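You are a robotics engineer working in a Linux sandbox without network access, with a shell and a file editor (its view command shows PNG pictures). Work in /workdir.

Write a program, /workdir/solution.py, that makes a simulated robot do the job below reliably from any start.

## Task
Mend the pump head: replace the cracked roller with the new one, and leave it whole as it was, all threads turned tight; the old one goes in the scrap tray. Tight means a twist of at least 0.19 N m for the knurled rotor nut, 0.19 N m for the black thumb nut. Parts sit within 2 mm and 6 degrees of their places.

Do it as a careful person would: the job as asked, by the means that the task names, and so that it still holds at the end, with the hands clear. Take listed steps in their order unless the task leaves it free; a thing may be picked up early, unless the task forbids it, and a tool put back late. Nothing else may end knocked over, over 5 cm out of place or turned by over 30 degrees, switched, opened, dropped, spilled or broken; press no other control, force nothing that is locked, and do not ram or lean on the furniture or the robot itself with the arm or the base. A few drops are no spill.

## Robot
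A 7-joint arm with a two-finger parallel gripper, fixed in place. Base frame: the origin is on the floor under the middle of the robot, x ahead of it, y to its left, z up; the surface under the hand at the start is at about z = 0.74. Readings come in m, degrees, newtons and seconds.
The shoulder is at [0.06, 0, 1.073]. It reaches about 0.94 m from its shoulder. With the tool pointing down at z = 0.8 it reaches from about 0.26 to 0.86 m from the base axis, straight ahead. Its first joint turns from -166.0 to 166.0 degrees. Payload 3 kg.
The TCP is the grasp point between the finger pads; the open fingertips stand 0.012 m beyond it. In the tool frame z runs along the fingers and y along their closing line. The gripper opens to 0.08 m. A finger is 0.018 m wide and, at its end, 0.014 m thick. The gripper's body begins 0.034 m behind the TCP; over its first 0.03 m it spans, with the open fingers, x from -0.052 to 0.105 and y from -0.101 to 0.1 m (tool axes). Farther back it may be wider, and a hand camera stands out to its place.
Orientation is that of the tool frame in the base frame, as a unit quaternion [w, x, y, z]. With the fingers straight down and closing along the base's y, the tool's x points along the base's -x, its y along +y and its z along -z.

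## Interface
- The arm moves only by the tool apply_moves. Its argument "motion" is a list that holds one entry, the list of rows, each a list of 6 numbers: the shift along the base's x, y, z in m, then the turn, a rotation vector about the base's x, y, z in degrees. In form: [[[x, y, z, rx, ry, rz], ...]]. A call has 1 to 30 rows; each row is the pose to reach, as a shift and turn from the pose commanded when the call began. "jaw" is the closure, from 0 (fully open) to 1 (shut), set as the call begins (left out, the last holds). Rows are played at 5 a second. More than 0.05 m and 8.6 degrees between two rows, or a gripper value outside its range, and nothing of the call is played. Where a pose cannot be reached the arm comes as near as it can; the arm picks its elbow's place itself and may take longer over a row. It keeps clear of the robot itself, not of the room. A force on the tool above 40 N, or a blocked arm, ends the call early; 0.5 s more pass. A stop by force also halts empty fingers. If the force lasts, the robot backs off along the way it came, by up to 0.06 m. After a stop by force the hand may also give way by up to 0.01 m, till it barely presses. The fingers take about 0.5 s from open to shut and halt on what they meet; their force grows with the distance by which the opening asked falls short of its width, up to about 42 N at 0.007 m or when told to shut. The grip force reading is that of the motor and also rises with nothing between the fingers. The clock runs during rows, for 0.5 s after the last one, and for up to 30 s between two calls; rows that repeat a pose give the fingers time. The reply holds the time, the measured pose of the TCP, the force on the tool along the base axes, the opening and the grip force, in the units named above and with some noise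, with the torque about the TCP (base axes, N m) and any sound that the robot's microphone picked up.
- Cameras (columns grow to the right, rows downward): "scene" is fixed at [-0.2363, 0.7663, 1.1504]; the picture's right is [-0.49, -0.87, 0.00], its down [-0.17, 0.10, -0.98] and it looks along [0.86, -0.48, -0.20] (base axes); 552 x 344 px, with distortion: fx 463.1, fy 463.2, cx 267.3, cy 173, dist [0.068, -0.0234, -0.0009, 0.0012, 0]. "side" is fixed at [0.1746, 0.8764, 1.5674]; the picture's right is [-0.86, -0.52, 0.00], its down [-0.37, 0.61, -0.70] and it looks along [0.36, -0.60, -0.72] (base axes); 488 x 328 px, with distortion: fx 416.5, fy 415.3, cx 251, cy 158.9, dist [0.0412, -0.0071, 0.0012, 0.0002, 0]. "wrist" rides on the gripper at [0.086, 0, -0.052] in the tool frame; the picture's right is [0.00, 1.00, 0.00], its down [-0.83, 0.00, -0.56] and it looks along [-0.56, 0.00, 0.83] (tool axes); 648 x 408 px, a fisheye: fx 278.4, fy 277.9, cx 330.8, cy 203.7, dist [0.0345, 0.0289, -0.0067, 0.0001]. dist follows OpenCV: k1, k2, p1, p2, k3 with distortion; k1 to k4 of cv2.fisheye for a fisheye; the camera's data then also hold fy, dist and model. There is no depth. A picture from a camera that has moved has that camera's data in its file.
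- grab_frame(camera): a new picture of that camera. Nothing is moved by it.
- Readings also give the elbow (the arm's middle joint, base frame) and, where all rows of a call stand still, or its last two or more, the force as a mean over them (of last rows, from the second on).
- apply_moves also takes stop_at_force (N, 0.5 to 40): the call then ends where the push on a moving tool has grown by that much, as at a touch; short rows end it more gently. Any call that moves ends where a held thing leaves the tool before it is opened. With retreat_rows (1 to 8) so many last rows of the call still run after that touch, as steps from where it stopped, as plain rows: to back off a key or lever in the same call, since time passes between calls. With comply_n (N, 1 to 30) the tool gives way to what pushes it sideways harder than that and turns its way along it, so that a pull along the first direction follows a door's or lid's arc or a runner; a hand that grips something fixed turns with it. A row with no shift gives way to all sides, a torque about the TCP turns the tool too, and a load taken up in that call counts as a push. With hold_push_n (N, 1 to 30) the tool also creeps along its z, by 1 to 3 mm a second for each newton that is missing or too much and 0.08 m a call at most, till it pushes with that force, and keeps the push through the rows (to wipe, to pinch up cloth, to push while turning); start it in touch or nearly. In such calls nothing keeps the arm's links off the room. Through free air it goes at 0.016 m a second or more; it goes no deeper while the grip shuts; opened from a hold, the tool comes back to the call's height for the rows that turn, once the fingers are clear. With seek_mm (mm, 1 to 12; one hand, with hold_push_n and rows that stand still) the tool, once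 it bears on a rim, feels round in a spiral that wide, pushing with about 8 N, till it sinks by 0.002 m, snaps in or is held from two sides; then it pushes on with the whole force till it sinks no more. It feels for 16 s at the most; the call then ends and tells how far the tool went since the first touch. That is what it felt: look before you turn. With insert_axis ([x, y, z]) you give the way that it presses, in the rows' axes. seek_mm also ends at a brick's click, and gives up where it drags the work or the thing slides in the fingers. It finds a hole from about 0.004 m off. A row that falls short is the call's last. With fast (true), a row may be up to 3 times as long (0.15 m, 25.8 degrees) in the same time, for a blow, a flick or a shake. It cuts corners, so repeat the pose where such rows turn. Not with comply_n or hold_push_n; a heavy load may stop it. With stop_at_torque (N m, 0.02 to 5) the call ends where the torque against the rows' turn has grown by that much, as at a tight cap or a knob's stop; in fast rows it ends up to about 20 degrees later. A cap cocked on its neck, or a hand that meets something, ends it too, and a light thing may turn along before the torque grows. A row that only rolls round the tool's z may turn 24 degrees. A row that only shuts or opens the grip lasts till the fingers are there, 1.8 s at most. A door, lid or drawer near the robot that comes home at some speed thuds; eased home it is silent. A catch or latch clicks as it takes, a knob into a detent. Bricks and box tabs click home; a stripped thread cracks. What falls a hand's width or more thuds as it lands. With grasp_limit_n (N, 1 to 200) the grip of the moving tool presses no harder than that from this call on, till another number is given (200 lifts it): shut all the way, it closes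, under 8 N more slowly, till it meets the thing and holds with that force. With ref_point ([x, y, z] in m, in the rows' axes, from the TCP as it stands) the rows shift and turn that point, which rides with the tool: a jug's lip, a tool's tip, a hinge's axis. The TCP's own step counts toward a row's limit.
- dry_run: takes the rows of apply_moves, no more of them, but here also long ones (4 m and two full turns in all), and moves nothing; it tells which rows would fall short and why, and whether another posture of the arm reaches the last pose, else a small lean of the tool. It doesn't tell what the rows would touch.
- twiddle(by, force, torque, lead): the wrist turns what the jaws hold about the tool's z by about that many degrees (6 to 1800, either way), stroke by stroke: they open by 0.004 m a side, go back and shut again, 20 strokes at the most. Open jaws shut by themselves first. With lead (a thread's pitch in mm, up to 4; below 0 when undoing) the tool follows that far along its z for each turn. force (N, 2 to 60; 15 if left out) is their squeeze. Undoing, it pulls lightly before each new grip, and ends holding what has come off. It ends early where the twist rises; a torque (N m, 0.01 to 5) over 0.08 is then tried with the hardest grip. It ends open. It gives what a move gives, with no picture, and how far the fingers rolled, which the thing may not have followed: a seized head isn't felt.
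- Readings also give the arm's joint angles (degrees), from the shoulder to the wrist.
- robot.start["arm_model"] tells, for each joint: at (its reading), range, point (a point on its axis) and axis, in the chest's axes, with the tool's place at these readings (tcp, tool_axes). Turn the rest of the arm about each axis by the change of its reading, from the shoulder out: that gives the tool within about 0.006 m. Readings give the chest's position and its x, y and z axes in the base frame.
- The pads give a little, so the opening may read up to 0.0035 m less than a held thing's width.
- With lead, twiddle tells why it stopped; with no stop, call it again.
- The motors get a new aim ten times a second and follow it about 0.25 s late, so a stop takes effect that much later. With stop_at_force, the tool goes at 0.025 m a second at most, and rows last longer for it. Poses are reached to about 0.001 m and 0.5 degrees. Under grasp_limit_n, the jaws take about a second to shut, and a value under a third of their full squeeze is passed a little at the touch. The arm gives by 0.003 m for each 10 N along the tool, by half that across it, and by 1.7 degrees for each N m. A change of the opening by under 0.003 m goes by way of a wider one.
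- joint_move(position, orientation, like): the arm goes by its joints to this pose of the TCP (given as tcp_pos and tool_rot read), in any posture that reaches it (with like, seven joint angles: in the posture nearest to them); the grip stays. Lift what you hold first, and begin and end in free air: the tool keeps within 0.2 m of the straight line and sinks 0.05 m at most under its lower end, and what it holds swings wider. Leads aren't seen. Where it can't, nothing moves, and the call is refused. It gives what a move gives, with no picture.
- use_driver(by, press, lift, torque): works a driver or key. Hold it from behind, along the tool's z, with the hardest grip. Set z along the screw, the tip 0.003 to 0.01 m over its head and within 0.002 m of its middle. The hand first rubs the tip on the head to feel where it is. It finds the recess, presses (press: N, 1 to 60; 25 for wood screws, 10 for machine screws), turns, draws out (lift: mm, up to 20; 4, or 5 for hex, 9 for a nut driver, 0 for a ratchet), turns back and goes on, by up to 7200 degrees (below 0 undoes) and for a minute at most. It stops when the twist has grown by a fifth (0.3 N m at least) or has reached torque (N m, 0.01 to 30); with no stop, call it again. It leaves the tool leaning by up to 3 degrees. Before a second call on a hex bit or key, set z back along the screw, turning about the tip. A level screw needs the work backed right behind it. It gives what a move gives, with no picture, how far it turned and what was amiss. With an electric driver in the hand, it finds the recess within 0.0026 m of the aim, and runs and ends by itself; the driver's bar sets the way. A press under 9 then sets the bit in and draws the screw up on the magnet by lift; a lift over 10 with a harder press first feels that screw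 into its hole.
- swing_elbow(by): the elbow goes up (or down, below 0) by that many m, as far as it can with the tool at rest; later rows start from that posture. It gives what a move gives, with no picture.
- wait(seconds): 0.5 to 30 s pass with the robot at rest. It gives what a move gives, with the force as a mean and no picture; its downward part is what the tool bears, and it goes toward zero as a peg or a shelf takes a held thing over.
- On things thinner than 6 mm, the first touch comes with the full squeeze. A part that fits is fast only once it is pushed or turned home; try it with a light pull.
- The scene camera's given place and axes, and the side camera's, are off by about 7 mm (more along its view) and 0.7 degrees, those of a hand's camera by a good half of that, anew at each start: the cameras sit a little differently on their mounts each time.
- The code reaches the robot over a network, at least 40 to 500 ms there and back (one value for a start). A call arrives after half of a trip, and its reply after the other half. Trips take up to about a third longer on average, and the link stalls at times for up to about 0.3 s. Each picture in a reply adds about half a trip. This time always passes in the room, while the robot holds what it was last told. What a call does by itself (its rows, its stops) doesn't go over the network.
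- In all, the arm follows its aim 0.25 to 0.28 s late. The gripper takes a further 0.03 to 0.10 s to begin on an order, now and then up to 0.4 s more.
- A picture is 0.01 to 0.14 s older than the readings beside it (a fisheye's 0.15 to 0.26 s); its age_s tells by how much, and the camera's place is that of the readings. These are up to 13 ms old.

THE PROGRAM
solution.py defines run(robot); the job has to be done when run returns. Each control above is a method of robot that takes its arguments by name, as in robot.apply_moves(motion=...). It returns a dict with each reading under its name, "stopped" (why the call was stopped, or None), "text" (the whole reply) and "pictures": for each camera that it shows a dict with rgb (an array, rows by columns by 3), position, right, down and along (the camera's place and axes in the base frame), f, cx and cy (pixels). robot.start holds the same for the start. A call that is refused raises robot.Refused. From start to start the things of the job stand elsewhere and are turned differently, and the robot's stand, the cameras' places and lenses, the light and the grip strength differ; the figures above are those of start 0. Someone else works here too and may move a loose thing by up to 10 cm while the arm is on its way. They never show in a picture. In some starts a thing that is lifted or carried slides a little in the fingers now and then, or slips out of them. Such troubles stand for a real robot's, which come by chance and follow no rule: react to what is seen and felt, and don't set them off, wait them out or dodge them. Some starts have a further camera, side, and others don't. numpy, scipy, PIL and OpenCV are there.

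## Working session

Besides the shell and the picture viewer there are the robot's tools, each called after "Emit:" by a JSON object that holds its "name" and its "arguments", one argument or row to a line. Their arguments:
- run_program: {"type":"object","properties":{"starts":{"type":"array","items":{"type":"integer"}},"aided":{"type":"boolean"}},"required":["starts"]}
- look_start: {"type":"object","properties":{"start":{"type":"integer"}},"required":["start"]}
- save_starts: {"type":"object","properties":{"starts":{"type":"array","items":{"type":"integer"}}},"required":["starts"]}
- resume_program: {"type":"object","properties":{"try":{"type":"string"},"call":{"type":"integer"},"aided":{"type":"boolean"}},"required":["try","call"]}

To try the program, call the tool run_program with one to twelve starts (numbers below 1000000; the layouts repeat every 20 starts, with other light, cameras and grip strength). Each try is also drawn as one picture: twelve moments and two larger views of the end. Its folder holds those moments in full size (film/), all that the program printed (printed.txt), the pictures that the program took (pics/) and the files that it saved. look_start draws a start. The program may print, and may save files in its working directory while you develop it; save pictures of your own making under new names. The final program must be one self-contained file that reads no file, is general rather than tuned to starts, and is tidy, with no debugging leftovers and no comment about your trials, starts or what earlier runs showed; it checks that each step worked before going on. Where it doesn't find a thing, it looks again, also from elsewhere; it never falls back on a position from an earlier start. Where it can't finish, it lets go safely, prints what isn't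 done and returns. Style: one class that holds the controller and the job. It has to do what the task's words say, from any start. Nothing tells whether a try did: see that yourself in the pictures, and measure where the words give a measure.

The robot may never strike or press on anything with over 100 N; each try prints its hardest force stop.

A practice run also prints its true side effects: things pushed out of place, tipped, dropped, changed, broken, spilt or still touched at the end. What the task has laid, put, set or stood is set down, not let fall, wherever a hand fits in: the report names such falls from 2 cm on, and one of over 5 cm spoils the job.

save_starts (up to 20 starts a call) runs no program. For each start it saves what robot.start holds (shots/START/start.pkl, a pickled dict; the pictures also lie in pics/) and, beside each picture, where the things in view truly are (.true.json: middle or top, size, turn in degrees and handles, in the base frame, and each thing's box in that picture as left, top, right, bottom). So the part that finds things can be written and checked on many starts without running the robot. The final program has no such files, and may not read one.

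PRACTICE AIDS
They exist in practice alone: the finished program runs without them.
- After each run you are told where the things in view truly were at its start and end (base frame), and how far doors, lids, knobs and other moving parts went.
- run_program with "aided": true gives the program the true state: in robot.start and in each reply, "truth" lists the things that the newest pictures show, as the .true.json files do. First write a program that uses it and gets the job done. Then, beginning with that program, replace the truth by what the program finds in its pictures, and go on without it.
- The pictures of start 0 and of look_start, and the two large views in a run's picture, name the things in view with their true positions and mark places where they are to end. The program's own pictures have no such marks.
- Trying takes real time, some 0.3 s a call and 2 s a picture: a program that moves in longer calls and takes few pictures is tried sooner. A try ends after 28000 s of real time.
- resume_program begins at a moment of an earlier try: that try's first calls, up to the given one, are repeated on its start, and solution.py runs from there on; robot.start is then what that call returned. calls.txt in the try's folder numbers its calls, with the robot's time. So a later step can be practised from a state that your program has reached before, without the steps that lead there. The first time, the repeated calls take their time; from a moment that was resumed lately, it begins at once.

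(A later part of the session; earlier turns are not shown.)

```bash
cd /workdir && sed -n 430,850p pump.py
```

```text
                point = [np.interp(share * lengths[-1], lengths, axis) for axis in path.T]
                rows.append(np.r_[point - self.aim, (attitude_at(share) * self.aim_rot.inv()).as_rotvec(degrees=True)])
            if np.linalg.norm(rows[0][:3]) > 45 or np.linalg.norm(rows[0][3:]) > 8.5:
                return "the pose is out of reach"
            stop = self.play(rows, **options)
            if stop:
                return stop
        return None

    def lower(self, z, step=5, force=4):
        """Go straight to height z, or till something is touched. Gives the reason of a stop, or None."""
        return self.go(np.r_[self.aim[:2], z], step=step, stop_at_force=force)

    def rise(self):
        """Go straight up to the carrying height. The late report of a slip may cut the first move short."""
        height = (self.TABLE if self.pump is None else self.pump[2]) + self.CARRY
        for _ in range(2):
            if self.tcp[2] < height - 5:
                self.go(np.r_[self.aim[:2], height], step=15 if self.held else 25)

    def untwist(self):
        """Bring the elbow back up if leaning poses have wound the arm round. Gives whether the arm has moved."""
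        if abs(self.reply["joint angles"][2]) < 40:
            return False
        point = self.place(self.pump, [0, -60, self.HIGH])
        home = self.homeward(point)
        self.rise()
        self.go(point)
        try:
            self.read(self.robot.joint_move(position=(point / 1000).tolist(),
                                            orientation=np.roll(self.attitude(home).as_quat(), 1).tolist(),
                                            like=[self.nearest(home + 180, 0), 20, 0, 90, 0, 70, 0]))
        except self.robot.Refused as refusal:
            print("The arm stays wound:", refusal)
        self.aim, self.aim_rot, self.tilt = self.tcp, self.rot, np.zeros(3)
        return True

    def travel(self, point, rot, height=CARRY, **options):
        """Go over everything to a height above point, or as near as the arm reaches."""
        goal = np.r_[point[:2], self.pump[2] + height]
        wrist = goal - 207 * rot.apply(self.UP) - self.shoulder
        excess = np.hypot(*wrist[:2]) - np.sqrt((self.STRETCH + 25) ** 2 - wrist[2] ** 2)
        goal[:2] -= max(excess, 0) * wrist[:2] / np.hypot(*wrist[:2])
        for _ in range(2):
            self.rise()
            stop = self.go(goal, rot, step=25 if self.held else 35, **options)
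            if not stop:
                return
            self.pause()
            self.untwist()
        raise RuntimeError(f"the arm was stopped on its way ({stop})")

    def carry(self, point, rot):
        """Bring the held part over point, no higher than it and the hand need to pass over everything."""
        part = self.held
        things = np.vstack(self.obstacles(part))
        path = np.linspace(self.aim, point, 60)
        apart = np.linalg.norm(path[:, None, :2] - things[:, :2], axis=-1)
        hang = max(-self.rot.apply(part.offset)[2], self.FINGERTIP) + 12
        needs = [things[:, 2] + over - 2 * np.maximum(apart - radius, 0)
                 for over, radius in ((hang, max(part.radius, 14) + 18), (1.8 * abs(part.lean) - 22, 125))]
        path[:, 2] = np.maximum(np.max(needs, axis=(0, 2)), self.pump[2] + hang + 35)
        if path[0, 2] > self.aim[2] + 3 and self.go(path[0], step=15) or self.go(path[1:], rot, step=22):
            self.track_pump()
            self.travel(point, rot)

    def view_from(self, u, v, height=CARRY):
        """A picture from above a place in the pump's frame, with the camera on the robot's side."""
        point, rot = self.place(self.pump, [u, v, 0]), self.attitude(self.pump[3] - 90)
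        self.travel(point, rot, height)
        if not self.held and self.untwist():
            self.travel(point, rot, height)
        return self.look()

    def view_over(self, pose):
        """A close picture of a place on the table, taken from well in front of the leaflets."""
        u, v, _ = self.local(self.pump, pose[:3])
        return self.view_from(np.clip(u, *self.SPAN), min(v, 120))

    def wide_views(self):
        """Pictures of the whole table round the pump, taken one by one."""
        return (self.view_from(u, v, self.HIGH) for u, v in self.WIDE_VIEWS)

    def align(self, point, tolerance=0.8, attempts=3):
        """Come closer to point, in x and y, than the motors' dead band, by stepping aside and back."""
        for attempt in range(attempts):
            error = point[:2] - self.tcp[:2]
            if np.hypot(*error) < tolerance:
                return
            wrong = abs(error) > 0.6 * tolerance
            shift = np.r_[error * wrong * (0.8 if attempt == 0 or np.hypot(*error) > 1 else 0.4), 0, 0, 0, 0]
            aside = np.r_[wrong * (1.3 + 0.37 * (attempt % 3)) * (-1) ** attempt, 0, 0, 0, 0]
            if self.play([shift + aside, shift, shift], stop_at_force=5):
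                return

    def turn_wrist(self, roll, pace=23.5, **options):
        """Roll the tool toward that angle of the last joint, after a still row for the fingers. Gives the turns."""
        yaw, before = self.split(self.rot)[0], self.roll
        turn = np.clip(self.roll - roll, -28 * pace, 28 * pace)
        count = int(abs(turn) / pace) + 1
        self.play([[0, 0, 0, 0, 0, turn * i / count] for i in range(count + 1)], **options)
        return abs(self.nearest(yaw - self.split(self.rot)[0], self.roll - before)) / 360

    def set_jaws(self, opening):
        self.play([[0] * 6] * 2, opening)

    # ---------------------------------------------------------------- planning

    def on_pump(self, seat):
        return np.r_[self.place(self.pump, seat[:3]), self.pump[3] + seat[3]]

    def obstacles(self, part):
        """Points on everything that the hand has to keep clear of, thing by thing."""
        things = [(self.pump, self.pump_solid), (self.leaflet, self.leaflet_solid), (self.tray, self.tray_solid)]
        things += [(self.on_pump(other.seat) if other.pose is None else other.pose, other.solid)
                   for other in self.parts if other is not part]
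        return [self.place(pose, solid) for pose, solid in things if pose is not None]

    def awkwardness(self, part, point, opening, shunned=()):
        """A function of yaw and lean that tells how cramped and strained the hand is when it comes down on point.

        The shunned pairs of yaw and lean have failed there before.
        """
        half = opening / 2
        # Boxes of the hand in the tool's frame: x from, x to, |y| from, |y| to, z up to.
        hand = np.array([(-9, 9, half, half + 14, 12), (-9, 9, half, half + 32, -12), (-30, 30, -1, 102, -34),
                         (-52, 0, -1, 20, -34), (67, 105, -1, 17, -34), (0, 67, -1, 10, -72), (-50, 50, -1, 50, -100)])
        things = [thing[np.hypot(*(thing - point).T[:2]) < 220] - point for thing in self.obstacles(part)]
        things = [np.vstack([thing - drop * self.UP for drop in (0, 30, 60, 100)]) for thing in things if len(thing)]
        outward = (point - self.shoulder) * [1, 1, 0]
        distance = np.linalg.norm(outward)

        def room(points):
            x, y, z = points.T[..., None]
            return np.max([hand[:, 0] - x, x - hand[:, 1], hand[:, 2] - abs(y), abs(y) - hand[:, 3],
                           z - hand[:, 4]], axis=0).min()

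        def cost(yaw, lean):
            rot = self.attitude(yaw, lean)
            wrist = point - 207 * rot.apply(self.UP)
            crowding = sum(max(12 - room(rot.inv().apply(thing)), 0) for thing in things)
            too_far = max(np.linalg.norm(wrist - self.shoulder) - self.STRETCH,
                          self.local(self.pump, wrist)[0] - self.SPAN[1], 0)
            # The nearer the point, the less the sixth joint lets the hand lean toward the robot.
            too_bent = max(np.degrees(np.arcsin(rot.apply(self.UP) @ outward / distance)) - (distance - 150) / 13, 0)
            roll = self.nearest(self.homeward(point) - yaw, np.mean(self.ROLL_RANGE))
            failures = sum(1 + 2 * (abs(lean - bad_lean) < 10) for bad_yaw, bad_lean in shunned
                           if abs(self.nearest(yaw - bad_yaw, 0, 180)) < 25)
            return (10 * crowding + 3 * too_far + 20 * too_bent + 100 * failures
                    + 0.1 * abs(self.nearest(yaw - self.pump[3] + 90, 0))
                    + 1000 * (not self.ROLL_RANGE[0] < roll < self.ROLL_RANGE[1]))

        return cost

    def stance(self, part, point, yaws, leans=(0,), shunned=(), opening=None, detour=lambda yaw: False):
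        """The yaw and lean with which the hand comes down on point with the most room and least effort."""
        awkward = self.awkwardness(part, point, opening or part.width + 10, shunned)
        return min((awkward(yaw, lean) + (40 + abs(lean)) * (lean != 0 or detour(yaw)), yaw, lean)
                   for yaw in yaws for lean in leans)[1:]

    def leaning_yaw(self, part, foot, yaws, shunned):
        """The least effort with which the hand leans both ways over a part at foot, and the yaw that it takes."""
        awkward = self.awkwardness(part, foot + 16.5 * self.UP, part.width + 10, shunned)
        return min((sum(awkward(yaw, lean) for lean in self.LEANS), yaw) for yaw in yaws)

    def free_spot(self, part):
        """A pose on the bare table in front of the pump with room for the part and the fingers."""
        for u in (part.spot[0] / 2, -200, 200):
            centre = self.on_pump([u, -220, 0, 0])
            bare, grid = self.bare_table(self.view_from(u, -225), centre)
            fits = ndimage.minimum_filter(bare, (part.room[1], part.room[0]), mode="constant")
            where = self.local(self.pump, grid)
            fits &= (where[..., 1] < -165) & (abs(where[..., 0]) < self.SPAN[1] - 40)
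            fits &= np.linalg.norm(grid[..., :2] - self.shoulder[:2], axis=-1) > 310
            for other in self.parts:
                if other is not part and other.pose is not None:
                    apart = abs(where - self.local(self.pump, other.pose[:3]))[..., :2]
                    fits &= (apart > np.add(part.room, other.room) - 22).any(-1)
            if fits.any():
                return np.r_[grid[fits][np.linalg.norm(where[fits][:, :2] - part.spot, axis=1).argmin()], self.pump[3]]
        raise RuntimeError(f"there is no free place for the {part.name}")

    # ---------------------------------------------------------------- finding

    def find_pump(self):
        """Find the pump roughly in whatever pictures there are, then closely from above."""
        foot = np.r_[self.shoulder[:2], self.TABLE]
        views = [self.prepare(*item) for item in self.robot.start["pictures"].items()]
        bearing = self.homeward(self.tcp) + 180
        for swing in (0, -45, 45, -90, 90, None):
            maps = [self.match(view, self.pump_marks, self.LIGHT, 0.1, foot, 880, 6, range(0, 360, 10))
                    for view in views]
            poses = maps[0][1]
            votes = sum(np.maximum(ndimage.maximum_filter(scores, 9) - 0.5, 0) for scores, _ in maps)
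            votes = ndimage.uniform_filter(votes, 5) * (abs(np.linalg.norm(poses[..., :3] - foot, axis=-1) - 620) < 260)
            for guess in self.peaks(votes, poses, 0.2, apart=150, most=2):
                rot = self.attitude(self.homeward(guess))
                self.go(guess[:3] + self.HIGH * self.UP + rot.apply([40, 0, 0]), rot, opening=36)
                found = self.peaks(*self.match(self.look(), self.pump_marks, self.LIGHT, 0.1, guess, 150, 2,
                                               range(0, 360, 4)), 0.75)
                if found and self.calibrate(found[0]):
                    return
            if swing is not None:
                self.go(self.place([*foot, bearing + swing], [340, 0, 420]), self.attitude(bearing + swing + 180))
                views = [self.look()]
        raise RuntimeError("the pump was not found")

    def calibrate(self, guess):
        """Measure the pump's pose and the hand camera's mount together, from several sides."""
        self.pump = guess
        views = [self.view_from(0, -20, self.HIGH)]
        for u, v, height, yaw, side in ((0, 0, 215, -90, 0), (-28, 20, 238, -90, 20), (28, 20, 238, -90, -20),
                                        (10, 6, 260, -150, 0), (-10, 6, 260, -30, 0), (0, 25, 235, -90, 0)):
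            self.travel(self.place(guess, [u, v, 0]), self.attitude(guess[3] + yaw, side=side), height)
            views.append(self.look())
        pose, _ = self.fit(views[:1], self.heads_outline, guess, (0, 1, 3), (8, 5, 3))
        pose, _ = self.fit(views, self.heads_outline, pose, (0, 1, 3), (16, 12, 8, 5), calibrate=True)
        pose, quality = self.fit(views, self.heads_outline + self.body_outline, pose, (0, 1, 2, 3), (4, 3, 2, 2),
                                 calibrate=True)
        self.pump = pose if quality > 0.6 else None
        if self.pump is None:
            self.mount = np.zeros(6)
        return self.pump is not None

    def pump_unmoved(self):
        """Whether a picture from where the hand is shows the pump at its known pose."""
        pose, quality = self.fit([self.look()], self.body_outline, self.pump, (0, 1, 3), (4, 3, 2))
        return quality > 0.45 and np.hypot(*(pose - self.pump)[:2]) < 1.2 and abs(pose[3] - self.pump[3]) < 1

    def track_pump(self):
        """Check that the pump still stands where it stood, and follow it if not. Gives the picture."""
        for height in (self.CARRY, self.CARRY, self.HIGH, self.CARRY):
            view = self.view_from(0, 0, height)
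            pose, quality = self.fit([view], self.body_outline, self.pump, (0, 1, 3), (4, 3, 2))
            if quality > 0.55 and height == self.CARRY:
                if np.hypot(*(pose - self.pump)[:2]) > 0.5 or abs(pose[3] - self.pump[3]) > 0.4:
                    self.pump = pose
                return view
            found = self.peaks(*self.match(view, self.body_marks, self.LIGHT, 0.1, self.pump, 130, 2,
                                           self.pump[3] + np.arange(-45, 46, 3)), 0.7)
            if found:
                self.pump = self.fit([view], self.body_outline, found[0], (0, 1, 3), (8, 5, 3, 2))[0]
        raise RuntimeError("the pump is no longer to be seen")

    def find_leaflet(self):
        """The leaflet that stands behind the pump, which the hand has to keep clear of."""
        scores, poses = self.match(self.view_from(-40, 80, self.HIGH), self.leaflet_marks, self.LIGHT, 0.05,
                                   self.place(self.pump, [0, 200, 0]), 300, 3, self.pump[3] + np.arange(-35, 36, 2))
        u, v, _ = self.local(self.pump, poses[..., :3]).T
        self.leaflet = next(iter(self.peaks(scores * ((v > 80) & (v < 330) & (abs(u) < 280)).T, poses, 0.55)), None)

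    def labels(self, view, centre, reach):
        """Poses round centre at which the picture shows the scrap tray's label."""
        return self.peaks(*self.match(view, self.label_marks, self.YELLOW, 0.15, centre, reach, 3,
                                      range(0, 180, 10)), 0.78)

    def find_tray(self):
        """Find the scrap tray by its label and confirm it from straight above."""
        def guesses():
            if self.tray is not None:
                yield self.tray
            for view in chain(self.first_views[2:] + self.first_views[:2], self.wide_views()):
                yield from self.labels(view, self.pump, 480)

        for guess in guesses():
            found = self.labels(self.view_over(guess), guess, 130)
            if found:
                self.tray = found[0]
                return
        raise RuntimeError("the scrap tray was not found")

    def candidates(self, view, part, postures, centre, reach, least=0.66):
        """Poses on the table round centre at which the picture looks like the part, best first."""
        def possible(pose):
            others = [other.pose for other in self.parts if other is not part and other.pose is not None]
            u, v, _ = self.local(self.pump, pose[:3])
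            under_pump = abs(u) < 91 and abs(v) < 76
            on_leaflet = (self.leaflet is not None
                          and (abs(self.local(self.leaflet, pose[:3])[:2] - (0, 300)) < (215, 305)).all())
            return (not under_pump and not on_leaflet and np.hypot(u, v) < -self.SPAN[0] and u < self.SPAN[1]
                    and np.hypot(*(pose[:2] - self.shoulder[:2])) < self.STRETCH + 110
                    and all(np.hypot(*(pose - other)[:2]) > 15 for other in others))

        maps = [self.match(view, posture.marks, part.channel, part.floor, [*centre[:2], self.pump[2]], reach,
                           3 if part.period else 1.5,
                           self.pump[3] + np.arange(0, posture.period or 1, 5 if part.period else 15))
                for posture in postures]
        return list(filter(possible, self.peaks(*map(np.vstack, zip(*maps)), least)))

    def recognise(self, views, postures, pose):
        """The posture that fits the pictures best and its pose, or None. Two pictures also give the height."""
        free = (0, 1, 2)[:len(views) + 1]
        fits = [(posture, *self.fit(views, posture.outline, pose + [0, 0, 0, turn],
                                    (*free, 3) if posture.period else free, (5, 4, 2, 2)))
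                for posture in postures for turn in range(0, 180 if posture.lying else 1, 30)]
        posture, pose, quality = max(fits, key=lambda found: found[2] - 0.1 * found[0].lying)
        return (posture, pose) if quality > (0.66 if posture.lying and len(views) == 1 else 0.5) else None

    def sightings(self, part, postures):
        """Poses at which the part is seen from close above, each with its picture.

        The place where it was last known comes first, then wide views of the table. A part that has been lost
        is not among the look-alikes that the first wide views showed already.
        """
        def guesses():
            if part.pose is None:
                for view in chain(self.first_views, self.wide_views()):
                    yield from [(pose, 40) for pose in self.candidates(view, part, postures, self.pump, 480)[:2]]
            else:
                yield from [(part.pose, 40), (part.pose, 150)]
                for first, view in zip(self.first_views, self.wide_views()):
                    yield from [(pose, 40) for pose in self.candidates(view, part, postures, self.pump, 480)
                                if not self.candidates(first, part, postures, pose, 9, least=0.5)][:2]

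        for guess, reach in guesses():
            view = self.view_over(guess)
            for pose in self.candidates(view, part, postures, guess, reach)[:3]:
                found = self.recognise([view], postures, pose)
                if found:
                    yield found[1], view

    def photograph(self):
        """Three pictures of the pump, always from the same places."""
        return [self.track_pump(), self.view_from(95, 0, 240), self.view_from(-95, 0, 240)]

    def change(self, pair, points):
        """How much two pictures from the same place differ, from 0 to 1, at a grid of points in the pump's frame."""
        old, new = (self.sample(view, cv2.GaussianBlur(view["log"], (0, 0), 0.8), self.place(view["pump"], points))
                    for view in pair)
        new -= np.nanmedian(new - old, axis=(0, 1))
        low, high = ndimage.minimum_filter(old, (3, 3, 1)), ndimage.maximum_filter(old, (3, 3, 1))
        return np.clip(np.nan_to_num(np.maximum(new - high, low - new).max(2)) / 0.2 - 0.3, 0, 1)

    def find_on_pump(self, part):
        """The middle of a part that has fallen on the pump: where two pictures differ from those before. Or None."""
        views, half = self.photograph(), part.top / 2 * self.UP
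        pairs = list(zip(self.before, views))[:2]
        points = np.array([self.grid([0, 0, height, 0], 66, 1.5) for height in range(77, 172, 3)])
        scores = np.array([np.prod([self.change(pair, layer) for pair in pairs], axis=0) for layer in points])
        scores = ndimage.gaussian_filter(scores, (1, part.width / 4, part.width / 4))
        seat = part.seat[:3] + half
        ray = self.local(self.pump, np.mean([new["eye"] for _, new in pairs], axis=0)) - seat
        emptied = np.linalg.norm(np.cross(points - seat, ray), axis=-1) < (part.radius + 2) * np.linalg.norm(ray)
        resting = (abs(points) < (92, 77, 124)).all(-1)
        if part.seat[2] > self.cover.seat[2]:
            resting = np.where((abs(points[..., :2]) < (86, 56)).all(-1), points[..., 2] > 153, resting)
        tops = (scores == ndimage.maximum_filter(scores, 5)) & (scores > 0.18) & resting & ~emptied
        if not tops.any():
            return None
        rough = self.place(self.pump, points[tops][scores[tops].argmax()])
        found = self.recognise(views[:2], part.postures, np.r_[rough - half, 0])
        return found[1][:3] + half if found and np.linalg.norm(found[1][:3] + half - rough) < 13 else rough

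    def find_by_pump(self, part):
        """The middle of a part that lies in the pump's shadow: where a picture differs from that before. Or None."""
        points, scores = self.grid([0, 0, 9, 0], 90, 1.5), 0
        level = points[..., :2]
        for pair in zip(self.before, self.photograph()):
            eye = self.local(self.pump, pair[1]["eye"])[:2]
            in_sight = ((abs(level) > (91, 76)) & (np.sign(level) * eye > (89, 74))).any(-1)
            scores = np.maximum(scores, self.change(pair, points) * in_sight)
        scores = ndimage.gaussian_filter(scores, part.width / 4)
        return next(iter(self.peaks(scores, self.place(self.pump, points), 0.35)), None)

    def find_rotor_angle(self):
        """The angle of the rotor, from the arms of its plate; it places the plate's seat."""
        for v in (0, 25, -20):
            view = self.view_from(0, v)
            found = self.peaks(*self.match(view, self.plate.marks, self.RED, 0.15, self.on_pump(self.plate.seat), 4,
                                           1, self.pump[3] + np.arange(0, 120, 3)), 0.6)
            if found:
                pose, quality = self.fit([view], self.plate.outline[:1],
                                         np.r_[self.on_pump(self.plate.seat)[:3], found[0][3]], (0, 1, 3), (4, 3, 2))
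                if quality > 0.45:
                    self.plate.seat[3] = pose[3] - self.pump[3]
                    return
        raise RuntimeError("the rotor plate was not recognised")

    def find_cracked_roller(self):
        """The seat of the cracked roller: it is discoloured, the sound ones are pale."""
        pins = [self.place([0, 0, 0, self.plate.seat[3] + turn], [self.PIN_CIRCLE, 0, 0]) for turn in (0, 120, 240)]
        face = self.ring(0, 0, 7, 0, 104, 24)[:, [0, 1, 5]]
        for v in (25, 0, -20):
            view = self.view_from(0, v)
            points = self.place(self.pump, [pin + face for pin in pins])
            tint = np.nanmedian(self.sample(view, view["log"], points) @ self.YELLOW, axis=1)
            order = np.argsort(tint)
            if tint[order[2]] - tint[order[1]] > 0.25:
                self.old_roller.seat[:2] = self.new_roller.seat[:2] = pins[order[2]][:2]
                rim = self.ring(0, 0, 11, 0, 104, 16)[:, [0, 1, 5]]
                self.pump_solid = np.vstack([self.pump_solid, pins[order[0]] + rim, pins[order[1]] + rim])
                return
        raise RuntimeError("no roller looks cracked")

    # ---------------------------------------------------------------- handling

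    def grips(self, part):
        """Whether the shut fingers stand as far apart as the part is wide."""
        return -3.8 < self.gap - part.width < 1

    def grasp(self, part, point, rot):
        """Lower the open fingers round a part till the TCP is at point, and shut them. False if they miss it."""
        above = point[2] + part.top - part.grip + self.FINGERTIP + 4
        if self.go(np.r_[point[:2], above], rot, step=4, stop_at_force=4):
            return False
        self.align(point)
        self.lower(point[2], step=3)
        if self.tcp[2] > point[2] + 2:
            return False
        self.set_jaws(0)
        if self.grips(part):
            return True
        self.release(part)
        return False

    def hold(self, part, pose, lean=0):
        """Note how the part at pose sits between the fingers, which have centred it."""
        part.offset = self.rot.inv().apply(pose[:3] - self.tcp) * [1, 0, 1]
        part.twist = self.split(self.rot)[0] - pose[3] if part.period else 0
        part.lean, part.pose, self.held = lean, None, part
```

```bash
cd /workdir && sed -n 850,1270p pump.py
```

```text
    def tool_for(self, part, pose, yaw):
        """The TCP and attitude that put the held part's foot at pose."""
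        rot = self.attitude(yaw, part.lean)
        return pose[:3] - rot.apply(part.offset), rot

    def release(self, part):
        self.held = None
        self.set_jaws(part.width + 10)

    def seat_yaw(self, part):
        """The tool's yaw for working at the part's seat; down between the posts the hand needs room."""
        if part.yaw is None:
            point = self.on_pump(part.seat)[:3] + part.grip * self.UP
            yaws = (-90,) if part.seat[2] + part.grip + 36 > self.STUD_TOP else self.YAWS
            part.yaw = self.stance(part, point, self.pump[3] + np.array(yaws))[0] - self.pump[3]
        return self.pump[3] + part.yaw

    def askew(self, part, twist):
        """By how much a grip, turned by twist against the part, differs from one that suits the part's seat."""
        return self.nearest(twist - self.seat_yaw(part) + self.on_pump(part.seat)[3], 0, part.period or 1)

    def feel(self, part):
        """Press lightly on the part at its seat: how far its top stands too high, or None if it is missing."""
        self.track_pump()
        pose = self.on_pump(part.seat)
        touch = pose[2] + part.top + self.FINGERTIP
        self.travel(pose, self.attitude(self.seat_yaw(part)), opening=12 if part is self.plate else 10)
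        clear = self.pump[2] + part.entry + part.top + self.FINGERTIP + 5
        self.go(np.r_[pose[:2], clear], step=10)
        self.align(pose)
        felt = self.lower(touch + 3, step=3, force=5) or self.lower(touch - 4, step=1.2, force=4)
        excess = self.tcp[2] - touch
        self.rise()
        return excess if felt else None

    def take_off(self, part, raised=0):
        """Grip the part at its seat, or so much above, undo it if it is a nut, and lift it off its pin."""
        self.track_pump()
        pose = self.on_pump(part.seat) + [0, 0, raised, 0]
        point = np.r_[pose[:2], max(pose[2] + part.grip, self.pump[2] + part.wrist_floor)]
        rot = self.attitude(self.seat_yaw(part))
        self.travel(point, rot, opening=part.width + 10)
        if not self.grasp(part, point, rot):
            return False
        foot = self.unscrew(part, raised) if part.thread else pose[2]
        if foot is None:
            self.release(part)
            return False
        pose[2] = foot
        self.hold(part, pose)
        free = self.tcp[2] + self.pump[2] + part.entry - pose[2] + 5
        for force in (10, 15, 20):
            if not self.lower(free, step=3, force=force):
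                return True
            self.align(self.tool_for(part, pose, self.split(self.rot)[0])[0])
        self.release(part)
        return False

    def regrip(self, part, turns_out, roll):
        """Open, roll the wrist back and follow a nut that stands so many turns above its seat.

        The hand returns to where the nut had drawn it, since a nut gripped off its middle drags the pump along.
        """
        height = max(part.seat[2] + np.clip(turns_out, 0, self.THREAD) + part.grip - 1, part.wrist_floor)
        point = np.r_[self.tcp[:2], self.pump[2] + height]
        self.held = None
        self.set_jaws(part.width + 12)
        self.go(point)
        if self.tcp[2] < point[2] - 1:   # a push leaves the arm's aim deeper than the tool
            self.go(point)
        self.turn_wrist(roll)
        self.align(point)

    def unscrew(self, part, turns):
        """Turn the gripped nut off stroke by stroke. Gives the height of its foot once it is free, else None."""
        for _ in range(14):
            turns += self.turn_wrist(self.ROLL_RANGE[0], opening=0)
            if not self.grips(part):
                return None
            if turns > self.THREAD - 0.7:
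                start = self.tcp[2]
                self.lower(start + 6, step=2, force=7)
                if self.tcp[2] > start + 2 and self.grips(part):
                    return self.on_pump(part.seat)[2] + min(turns, self.THREAD) + self.tcp[2] - start
            self.regrip(part, turns, self.ROLL_RANGE[1])
        return None

    def screw_on(self, part):
        """Run the gripped nut down its thread and tighten it. False if it never gets tight."""
        turns = 0
        for stroke in range(14):
            push = dict(hold_push_n=4) if stroke < 2 or (stroke % 3 == 2 and turns > self.THREAD) else {}
            turns += self.turn_wrist(self.ROLL_RANGE[1], 23.5 if turns < self.THREAD - 1.6 else 12, opening=0,
                                     stop_at_torque=0.15, **push)
            if not self.grips(part):
                return False
            if self.reply["stopped"] and self.tighten():
                return True
            self.regrip(part, self.THREAD - turns, self.ROLL_RANGE[0])
        return False

    def tighten(self):
        """Turn on in small steps till the two highest torques read reach the aim. False if they never do."""
        torques = [0, 0]
        while np.mean(sorted(torques)[-2:]) < self.TIGHT:
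            if self.roll > self.ROLL_RANGE[1] or len(torques) > 24:
                return False
            self.play([[0, 0, 0, 0, 0, -4]])
            torques.append(self.reply["moment"][2])
        return True

    def pinned(self):
        """Whether something keeps the held part from moving sideways, either way, once the push is eased."""
        self.go(self.aim + 2 * self.UP)
        here = self.aim
        stops = [self.go(here + self.rot.apply([0, 3 * side, 0]), step=1, stop_at_force=3) for side in (1, -1)]
        self.go(here)
        return all(stops)

    def bring_over_seat(self, part):
        """Carry the held part over its seat. Gives the TCP and attitude at which it will sit there."""
        pose, yaw = self.on_pump(part.seat), self.seat_yaw(part)
        if part.thread:
            yaw = self.homeward(pose) + 175
        elif part.period:
            yaw = self.nearest(pose[3] + part.twist, yaw, part.period)
        point, rot = self.tool_for(part, pose, yaw)
        self.carry(point, rot)
        return point, rot

    def insert(self, part):
        """Thread the held part onto its pin and lower it till it rests. False if it does not go on."""
        point, rot = self.bring_over_seat(part)
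        if not self.pump_unmoved():
            self.track_pump()
            point, rot = self.bring_over_seat(part)
        entry = point[2] + part.entry - part.seat[2]
        rest = point[2] + (self.THREAD + 2 if part.thread else 3)
        # The cover would tilt and jam if it felt for its two studs, so it is aimed anew instead.
        for shift in (0, 0.5, -0.5, 0) if part is self.cover else (0,):
            aim = point + rot.apply([shift, 0, 0])
            if not self.go(np.r_[aim[:2], entry + 3], step=3, stop_at_force=4):
                self.align(aim, 0.5, 7 if part is self.cover else 2)
                self.lower(point[2] - 4, step=1.5, force=4)
            if self.tcp[2] < entry - 4:
                break
        for attempt in range(4):
            on_pin = self.tcp[2] < entry - 5
            if self.tcp[2] < rest or not on_pin and part is self.cover:
                break
            if on_pin and (attempt % 2 == 0 or part is self.cover):
                rocking = np.array([0, 1, 2, 3, 1, -1, -3, -2, -1, 0]) * (part is self.plate and attempt > 0)
                self.play([[0, 0, 0, 0, 0, turn] for turn in rocking], hold_push_n=6)
            else:
                self.play([[0] * 6] * 5, hold_push_n=8, seek_mm=3)
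                if part.thread and self.tcp[2] > rest and self.pinned():
                    return True
        return self.tcp[2] < max(rest, entry - 5)

    def put_down(self, point):
        """Lower the held part till it touches, and let go unless the TCP is then well above point."""
        touched = (self.go(point + 9 * self.UP, step=4, stop_at_force=4)
                   or self.lower(self.pump[2] + 7, step=1.5, force=3))
        landed = touched and self.tcp[2] < point[2] + 10
        if landed:
            self.release(self.held)
        return landed

    def park(self, yaw=None):
        """Set the held part down on the bare table."""
        part = self.held
        if yaw is None:
            yaw = self.pump[3] - 90 + self.askew(part, part.twist)
        for _ in range(4):
            pose = np.r_[part.home[:3], yaw - part.twist]
            point, rot = self.tool_for(part, pose, yaw)
            self.carry(point, rot)
            if self.put_down(point):
                part.pose = pose
                return
            part.spot = (part.spot[0] - np.copysign(70, part.spot[0]), part.spot[1])
            part.home = self.free_spot(part)
        raise RuntimeError(f"the {part.name} could not be set down")

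    def discard(self):
        """Stand the held part in the scrap tray."""
        part, shunned = self.held, []
        for _ in range(5):
            pose = self.tray + [0, 0, 4, 0]
            yaw, part.lean = self.stance(part, pose[:3] + part.grip * self.UP, self.pump[3] + self.YAWS,
                                         (0, -8, -15, 10), shunned)
            point, rot = self.tool_for(part, pose, yaw)
            self.carry(point, rot)
            if self.labels(self.look(), self.tray, 12):
                if self.put_down(point):
                    part.pose = pose
                    return
                shunned.append((yaw, part.lean))
            self.find_tray()
        raise RuntimeError(f"the {part.name} could not be put in the scrap tray")

    def fetch(self, part, middle, yaws, shunned):
        """Grip a fallen part round its middle, however it lies, and set it down on the open table, if that works."""
        point, opening = middle + 5 * self.UP, np.hypot(part.width, part.top) + 6
        yaw, lean = self.stance(part, point, yaws, (0, -15, 15, -30, 30, 45), shunned, opening)
        part.spot = self.OPEN_TABLE
        part.home = self.free_spot(part)
        _, axis = self.leaning_yaw(part, part.home[:3], self.pump[3] + self.YAWS, shunned)
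        shunned.append((yaw, lean))
        self.travel(point, self.attitude(yaw, lean), opening=opening)
        if self.lower(point[2], step=3, force=3):
            self.go(self.aim + self.UP)
        if self.tcp[2] > middle[2] + self.FINGERTIP + part.top / 2 + 1:
            return False
        self.set_jaws(0)
        if self.gap < 5 or self.lower(self.tcp[2] + 15, step=3, force=8):
            self.set_jaws(opening)
            return False
        shunned.clear()
        self.hold(part, np.r_[self.tcp - (part.radius + 16) * self.UP, 0], lean)
        # A lying part, gripped by its sides or by its ends, comes to lie along the way that the hand will lean.
        yaws = axis + np.array((0, 180) if self.grips(part) else (90, 270))
        self.park(self.stance(part, part.home[:3] + 16.5 * self.UP, yaws, (lean,))[0])
        return True

    def stand_up(self, part, posture, shunned):
        """Turn a fallen part by quarter turns: gripped leaning one way, it is set down leaning the other way."""
        foot, elsewhere = part.pose[:3], self.place(self.pump, [*self.OPEN_TABLE, 0])
        cost, yaw = self.leaning_yaw(part, foot, part.pose[3] + np.arange(0, 360, posture.period or 15), shunned)
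        if cost > self.leaning_yaw(part, elsewhere, self.pump[3] + self.YAWS, shunned)[0] + 80:
            self.fetch(part, foot + 9 * self.UP, part.pose[3] + np.arange(0, 360, 90 if posture.lying else 15), shunned)
            return
        gripping = self.attitude(yaw, self.LEANS[0])
        self.travel(foot, gripping, opening=part.width + 10)
        for middle in posture.middles:
            if not self.grasp(part, self.place([*foot, yaw], [-min(middle, 8), 0, 16.5]), gripping):
                shunned.append((yaw, self.LEANS[0]))
                return
            pose = np.r_[foot + middle * self.UP, 0]
            self.hold(part, pose, self.LEANS[1])
            point, rot = self.tool_for(part, pose, yaw)
            self.go(self.aim + 14 * self.UP, step=7)
            self.go(np.r_[point[:2], self.aim[2]], rot)
            self.lower(foot[2] + 12, step=1.5, force=3)
            self.release(part)
            part.pose = np.r_[foot, yaw]

    def turn_over(self, part, posture, shunned):
        """Turn the plate back by an arm: it is set down on the other two, leaning so far that it tips upright."""
        tips = {yaw: self.place([*part.pose[:3], yaw], [32, 0, posture.grip])
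                for yaw in part.pose[3] + np.arange(0, 360, 120)}
        _, yaw, lean = min((self.awkwardness(part, tip, posture.width + 10, shunned)(yaw, lean) + 90 * (lean == 0),
                            yaw, lean) for yaw, tip in tips.items() for lean in (self.LEANS[1], 0))
        part.spot = self.OPEN_TABLE
        part.home = self.free_spot(part)
        self.travel(tips[yaw], self.attitude(yaw, lean), opening=posture.width + 10)
        if not self.grasp(posture, tips[yaw], self.attitude(yaw, lean)):
            shunned.append((yaw, lean))
            return
        self.hold(part, part.pose, lean)
        yaw = self.homeward(part.home) - 90 * np.sign(self.local(self.pump, part.home[:3])[0])
        if lean:
            part.lean, part.offset = 80, self.attitude(0, 80).inv().apply(-49 * self.UP)
            self.travel(part.home, self.attitude(yaw, part.lean), self.CARRY + 40)
        self.park(yaw)

    def approach(self, part, postures, shunned):
        """Find the part on the table and hover close over it. Gives its posture, the tool's yaw and lean, or None."""
        for rough, far in self.sightings(part, postures):
            def detour(yaw):
                return abs(self.askew(part, yaw - rough[3])) > 7

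            if np.hypot(*(rough - part.pose)[:2]) > 10:
                shunned.clear()
            yaws = self.pump[3] + self.YAWS
            if part.period:
                rough[3] = self.nearest(rough[3], part.pose[3], part.period)
                yaws -= self.askew(part, yaws[0] - rough[3])
            yaw, lean = self.stance(part, rough[:3] + part.grip * self.UP, yaws, (0, -8, -15, -30, 10, 20, 30),
                                    shunned, detour=detour)
            if lean or detour(yaw) or part.home is None:
                part.home = self.free_spot(part)
            self.travel(rough, self.attitude(yaw, lean), opening=part.width + 10)
            self.go(rough[:3] + (part.grip + 55) * self.UP, step=4.5, stop_at_force=4)
            near = self.look()
            found = self.recognise([far, near], postures, rough)
            if not found or not 2.5 < found[1][2] - self.pump[2] < 8:
                # Unless the part is clearly raised, the table's height is better known than two pictures tell it.
                found = self.recognise([near], postures, rough)
            if found:
                posture, part.pose = found
                return posture, yaw + (part.pose[3] - rough[3] if part.period else 0), lean
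        return None

    def pick_up(self, part, postures):
        """Take the part from the table, upright in the hand. False if it is not found in one of these postures."""
        shunned = []
        for _ in range(12):
            found = self.approach(part, postures, shunned)
            if not found:
                return False
            posture, yaw, lean = found
            if posture is not part and part is self.plate:
                self.turn_over(part, posture, shunned)
            elif posture is not part:
                self.stand_up(part, posture, shunned)
            elif self.grasp(part, part.pose[:3] + (part.grip + abs(lean) / 10) * self.UP, self.attitude(yaw, lean)):
                self.hold(part, part.pose, lean)
                if not lean and abs(self.askew(part, part.twist)) < 7:
                    return True
                self.park()
            else:
                shunned.append((yaw, lean))
        raise RuntimeError(f"the {part.name} could not be picked up")

    def retrieve(self, part):
        """Pick up a part that has fallen, on the pump or on the table."""
        if part.pose is None:
            part.pose = self.on_pump(part.seat)
        for find in (self.find_on_pump, self.find_by_pump):
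            shunned = []
            for _ in range(5):
                middle = None if part is self.cover else find(part)
                if middle is None or self.fetch(part, middle, self.pump[3] + self.YAWS, shunned):
                    break
            if self.pick_up(part, part.postures):
                return
        raise RuntimeError(f"the {part.name} is lost or lies where the fingers cannot get at it")

    # ---------------------------------------------------------------- the job

    def remove(self, part):
        """Take a part off the pump. The cracked roller goes in the scrap tray, the others on the table."""
        if part is not self.old_roller:
            part.home = self.free_spot(part)
        self.before, raised = self.photograph(), 0
        for _ in range(8):
            try:
                if raised is None:
                    self.retrieve(part)
                if self.held or self.take_off(part, raised):
                    return self.discard() if part is self.old_roller else self.park()
            except InterruptedError as slip:
                print(slip)
            raised = self.feel(part)
        raise RuntimeError(f"the {part.name} could not be taken off")

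    def install(self, part):
        """Put a part from the table on its seat, tight if it is a nut, and check its height there."""
        self.before, raised, missing = self.photograph(), None, False
        for _ in range(8):
            try:
                if raised is not None and self.take_off(part, raised):
                    self.park()
                if missing or not self.pick_up(part, [part]):
                    self.retrieve(part)
                if not self.insert(part):
                    self.park()
                    raised, missing = None, False
                    continue
                fast = not part.thread or self.screw_on(part)
                self.release(part)
            except InterruptedError as slip:
                print(slip)
                fast = not part.thread
            raised = self.feel(part)
            missing = raised is None
            if fast and not missing and -1.5 < raised < 1.9:
                part.pose = None
                return
        raise RuntimeError(f"the {part.name} could not be put in its place")

    def survey(self):
        """Find the pump and what stands round it."""
        self.find_pump()
        self.find_leaflet()
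        self.first_views = list(self.wide_views())
        self.find_tray()
        self.new_roller.pose, _ = next(self.sightings(self.new_roller, [self.new_roller]), (None, None))
        if self.new_roller.pose is None:
            raise RuntimeError("the new roller was not found")

    def withdraw(self):
        """Set down whatever is still in the hand and lift the hand clear."""
        try:
            if self.held:
                self.park()
            self.rise()
            self.go(np.r_[self.aim[:2], max(self.aim[2], self.TABLE + self.HIGH)])
        except (RuntimeError, InterruptedError, self.robot.Refused) as trouble:
            print("While withdrawing:", trouble)

    def run(self):
        outer = [*self.thumb_nuts, *self.spacers, self.cover, self.rotor_nut]
        steps = [("find the pump, the scrap tray and the new roller", self.survey)]
        steps += [(f"take off the {part.name}", self.remove, part) for part in outer]
        steps += [("find the rotor's angle", self.find_rotor_angle),
                  ("take off the rotor plate", self.remove, self.plate),
                  ("find the cracked roller", self.find_cracked_roller),
                  ("put the cracked roller in the scrap tray", self.remove, self.old_roller)]
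        steps += [(f"fit the {part.name}", self.install, part) for part in (self.new_roller, self.plate, *outer[::-1])]
        try:
            while steps:
                _, action, *arguments = steps[0]
                action(*arguments)
                del steps[0]
            print("The pump head is mended.")
        except (RuntimeError, InterruptedError, self.robot.Refused) as trouble:
            print(f"Stopped: {trouble}. Not done: " + "; ".join(step[0] for step in steps) + ".")
        self.withdraw()


def run(robot):
    PumpHeadRepair(robot).run()
```

```bash
cd /workdir && cp pump.py old/pump_v8.py && cp pump.py solution.py && python3 -m py_compile solution.py && grep -n "import" solution.py
```

```text
7:from itertools import chain
8:from types import SimpleNamespace
10:import cv2
11:import numpy as np
12:from scipy import ndimage
13:from scipy.optimize import least_squares
14:from scipy.spatial.transform import Rotation
```

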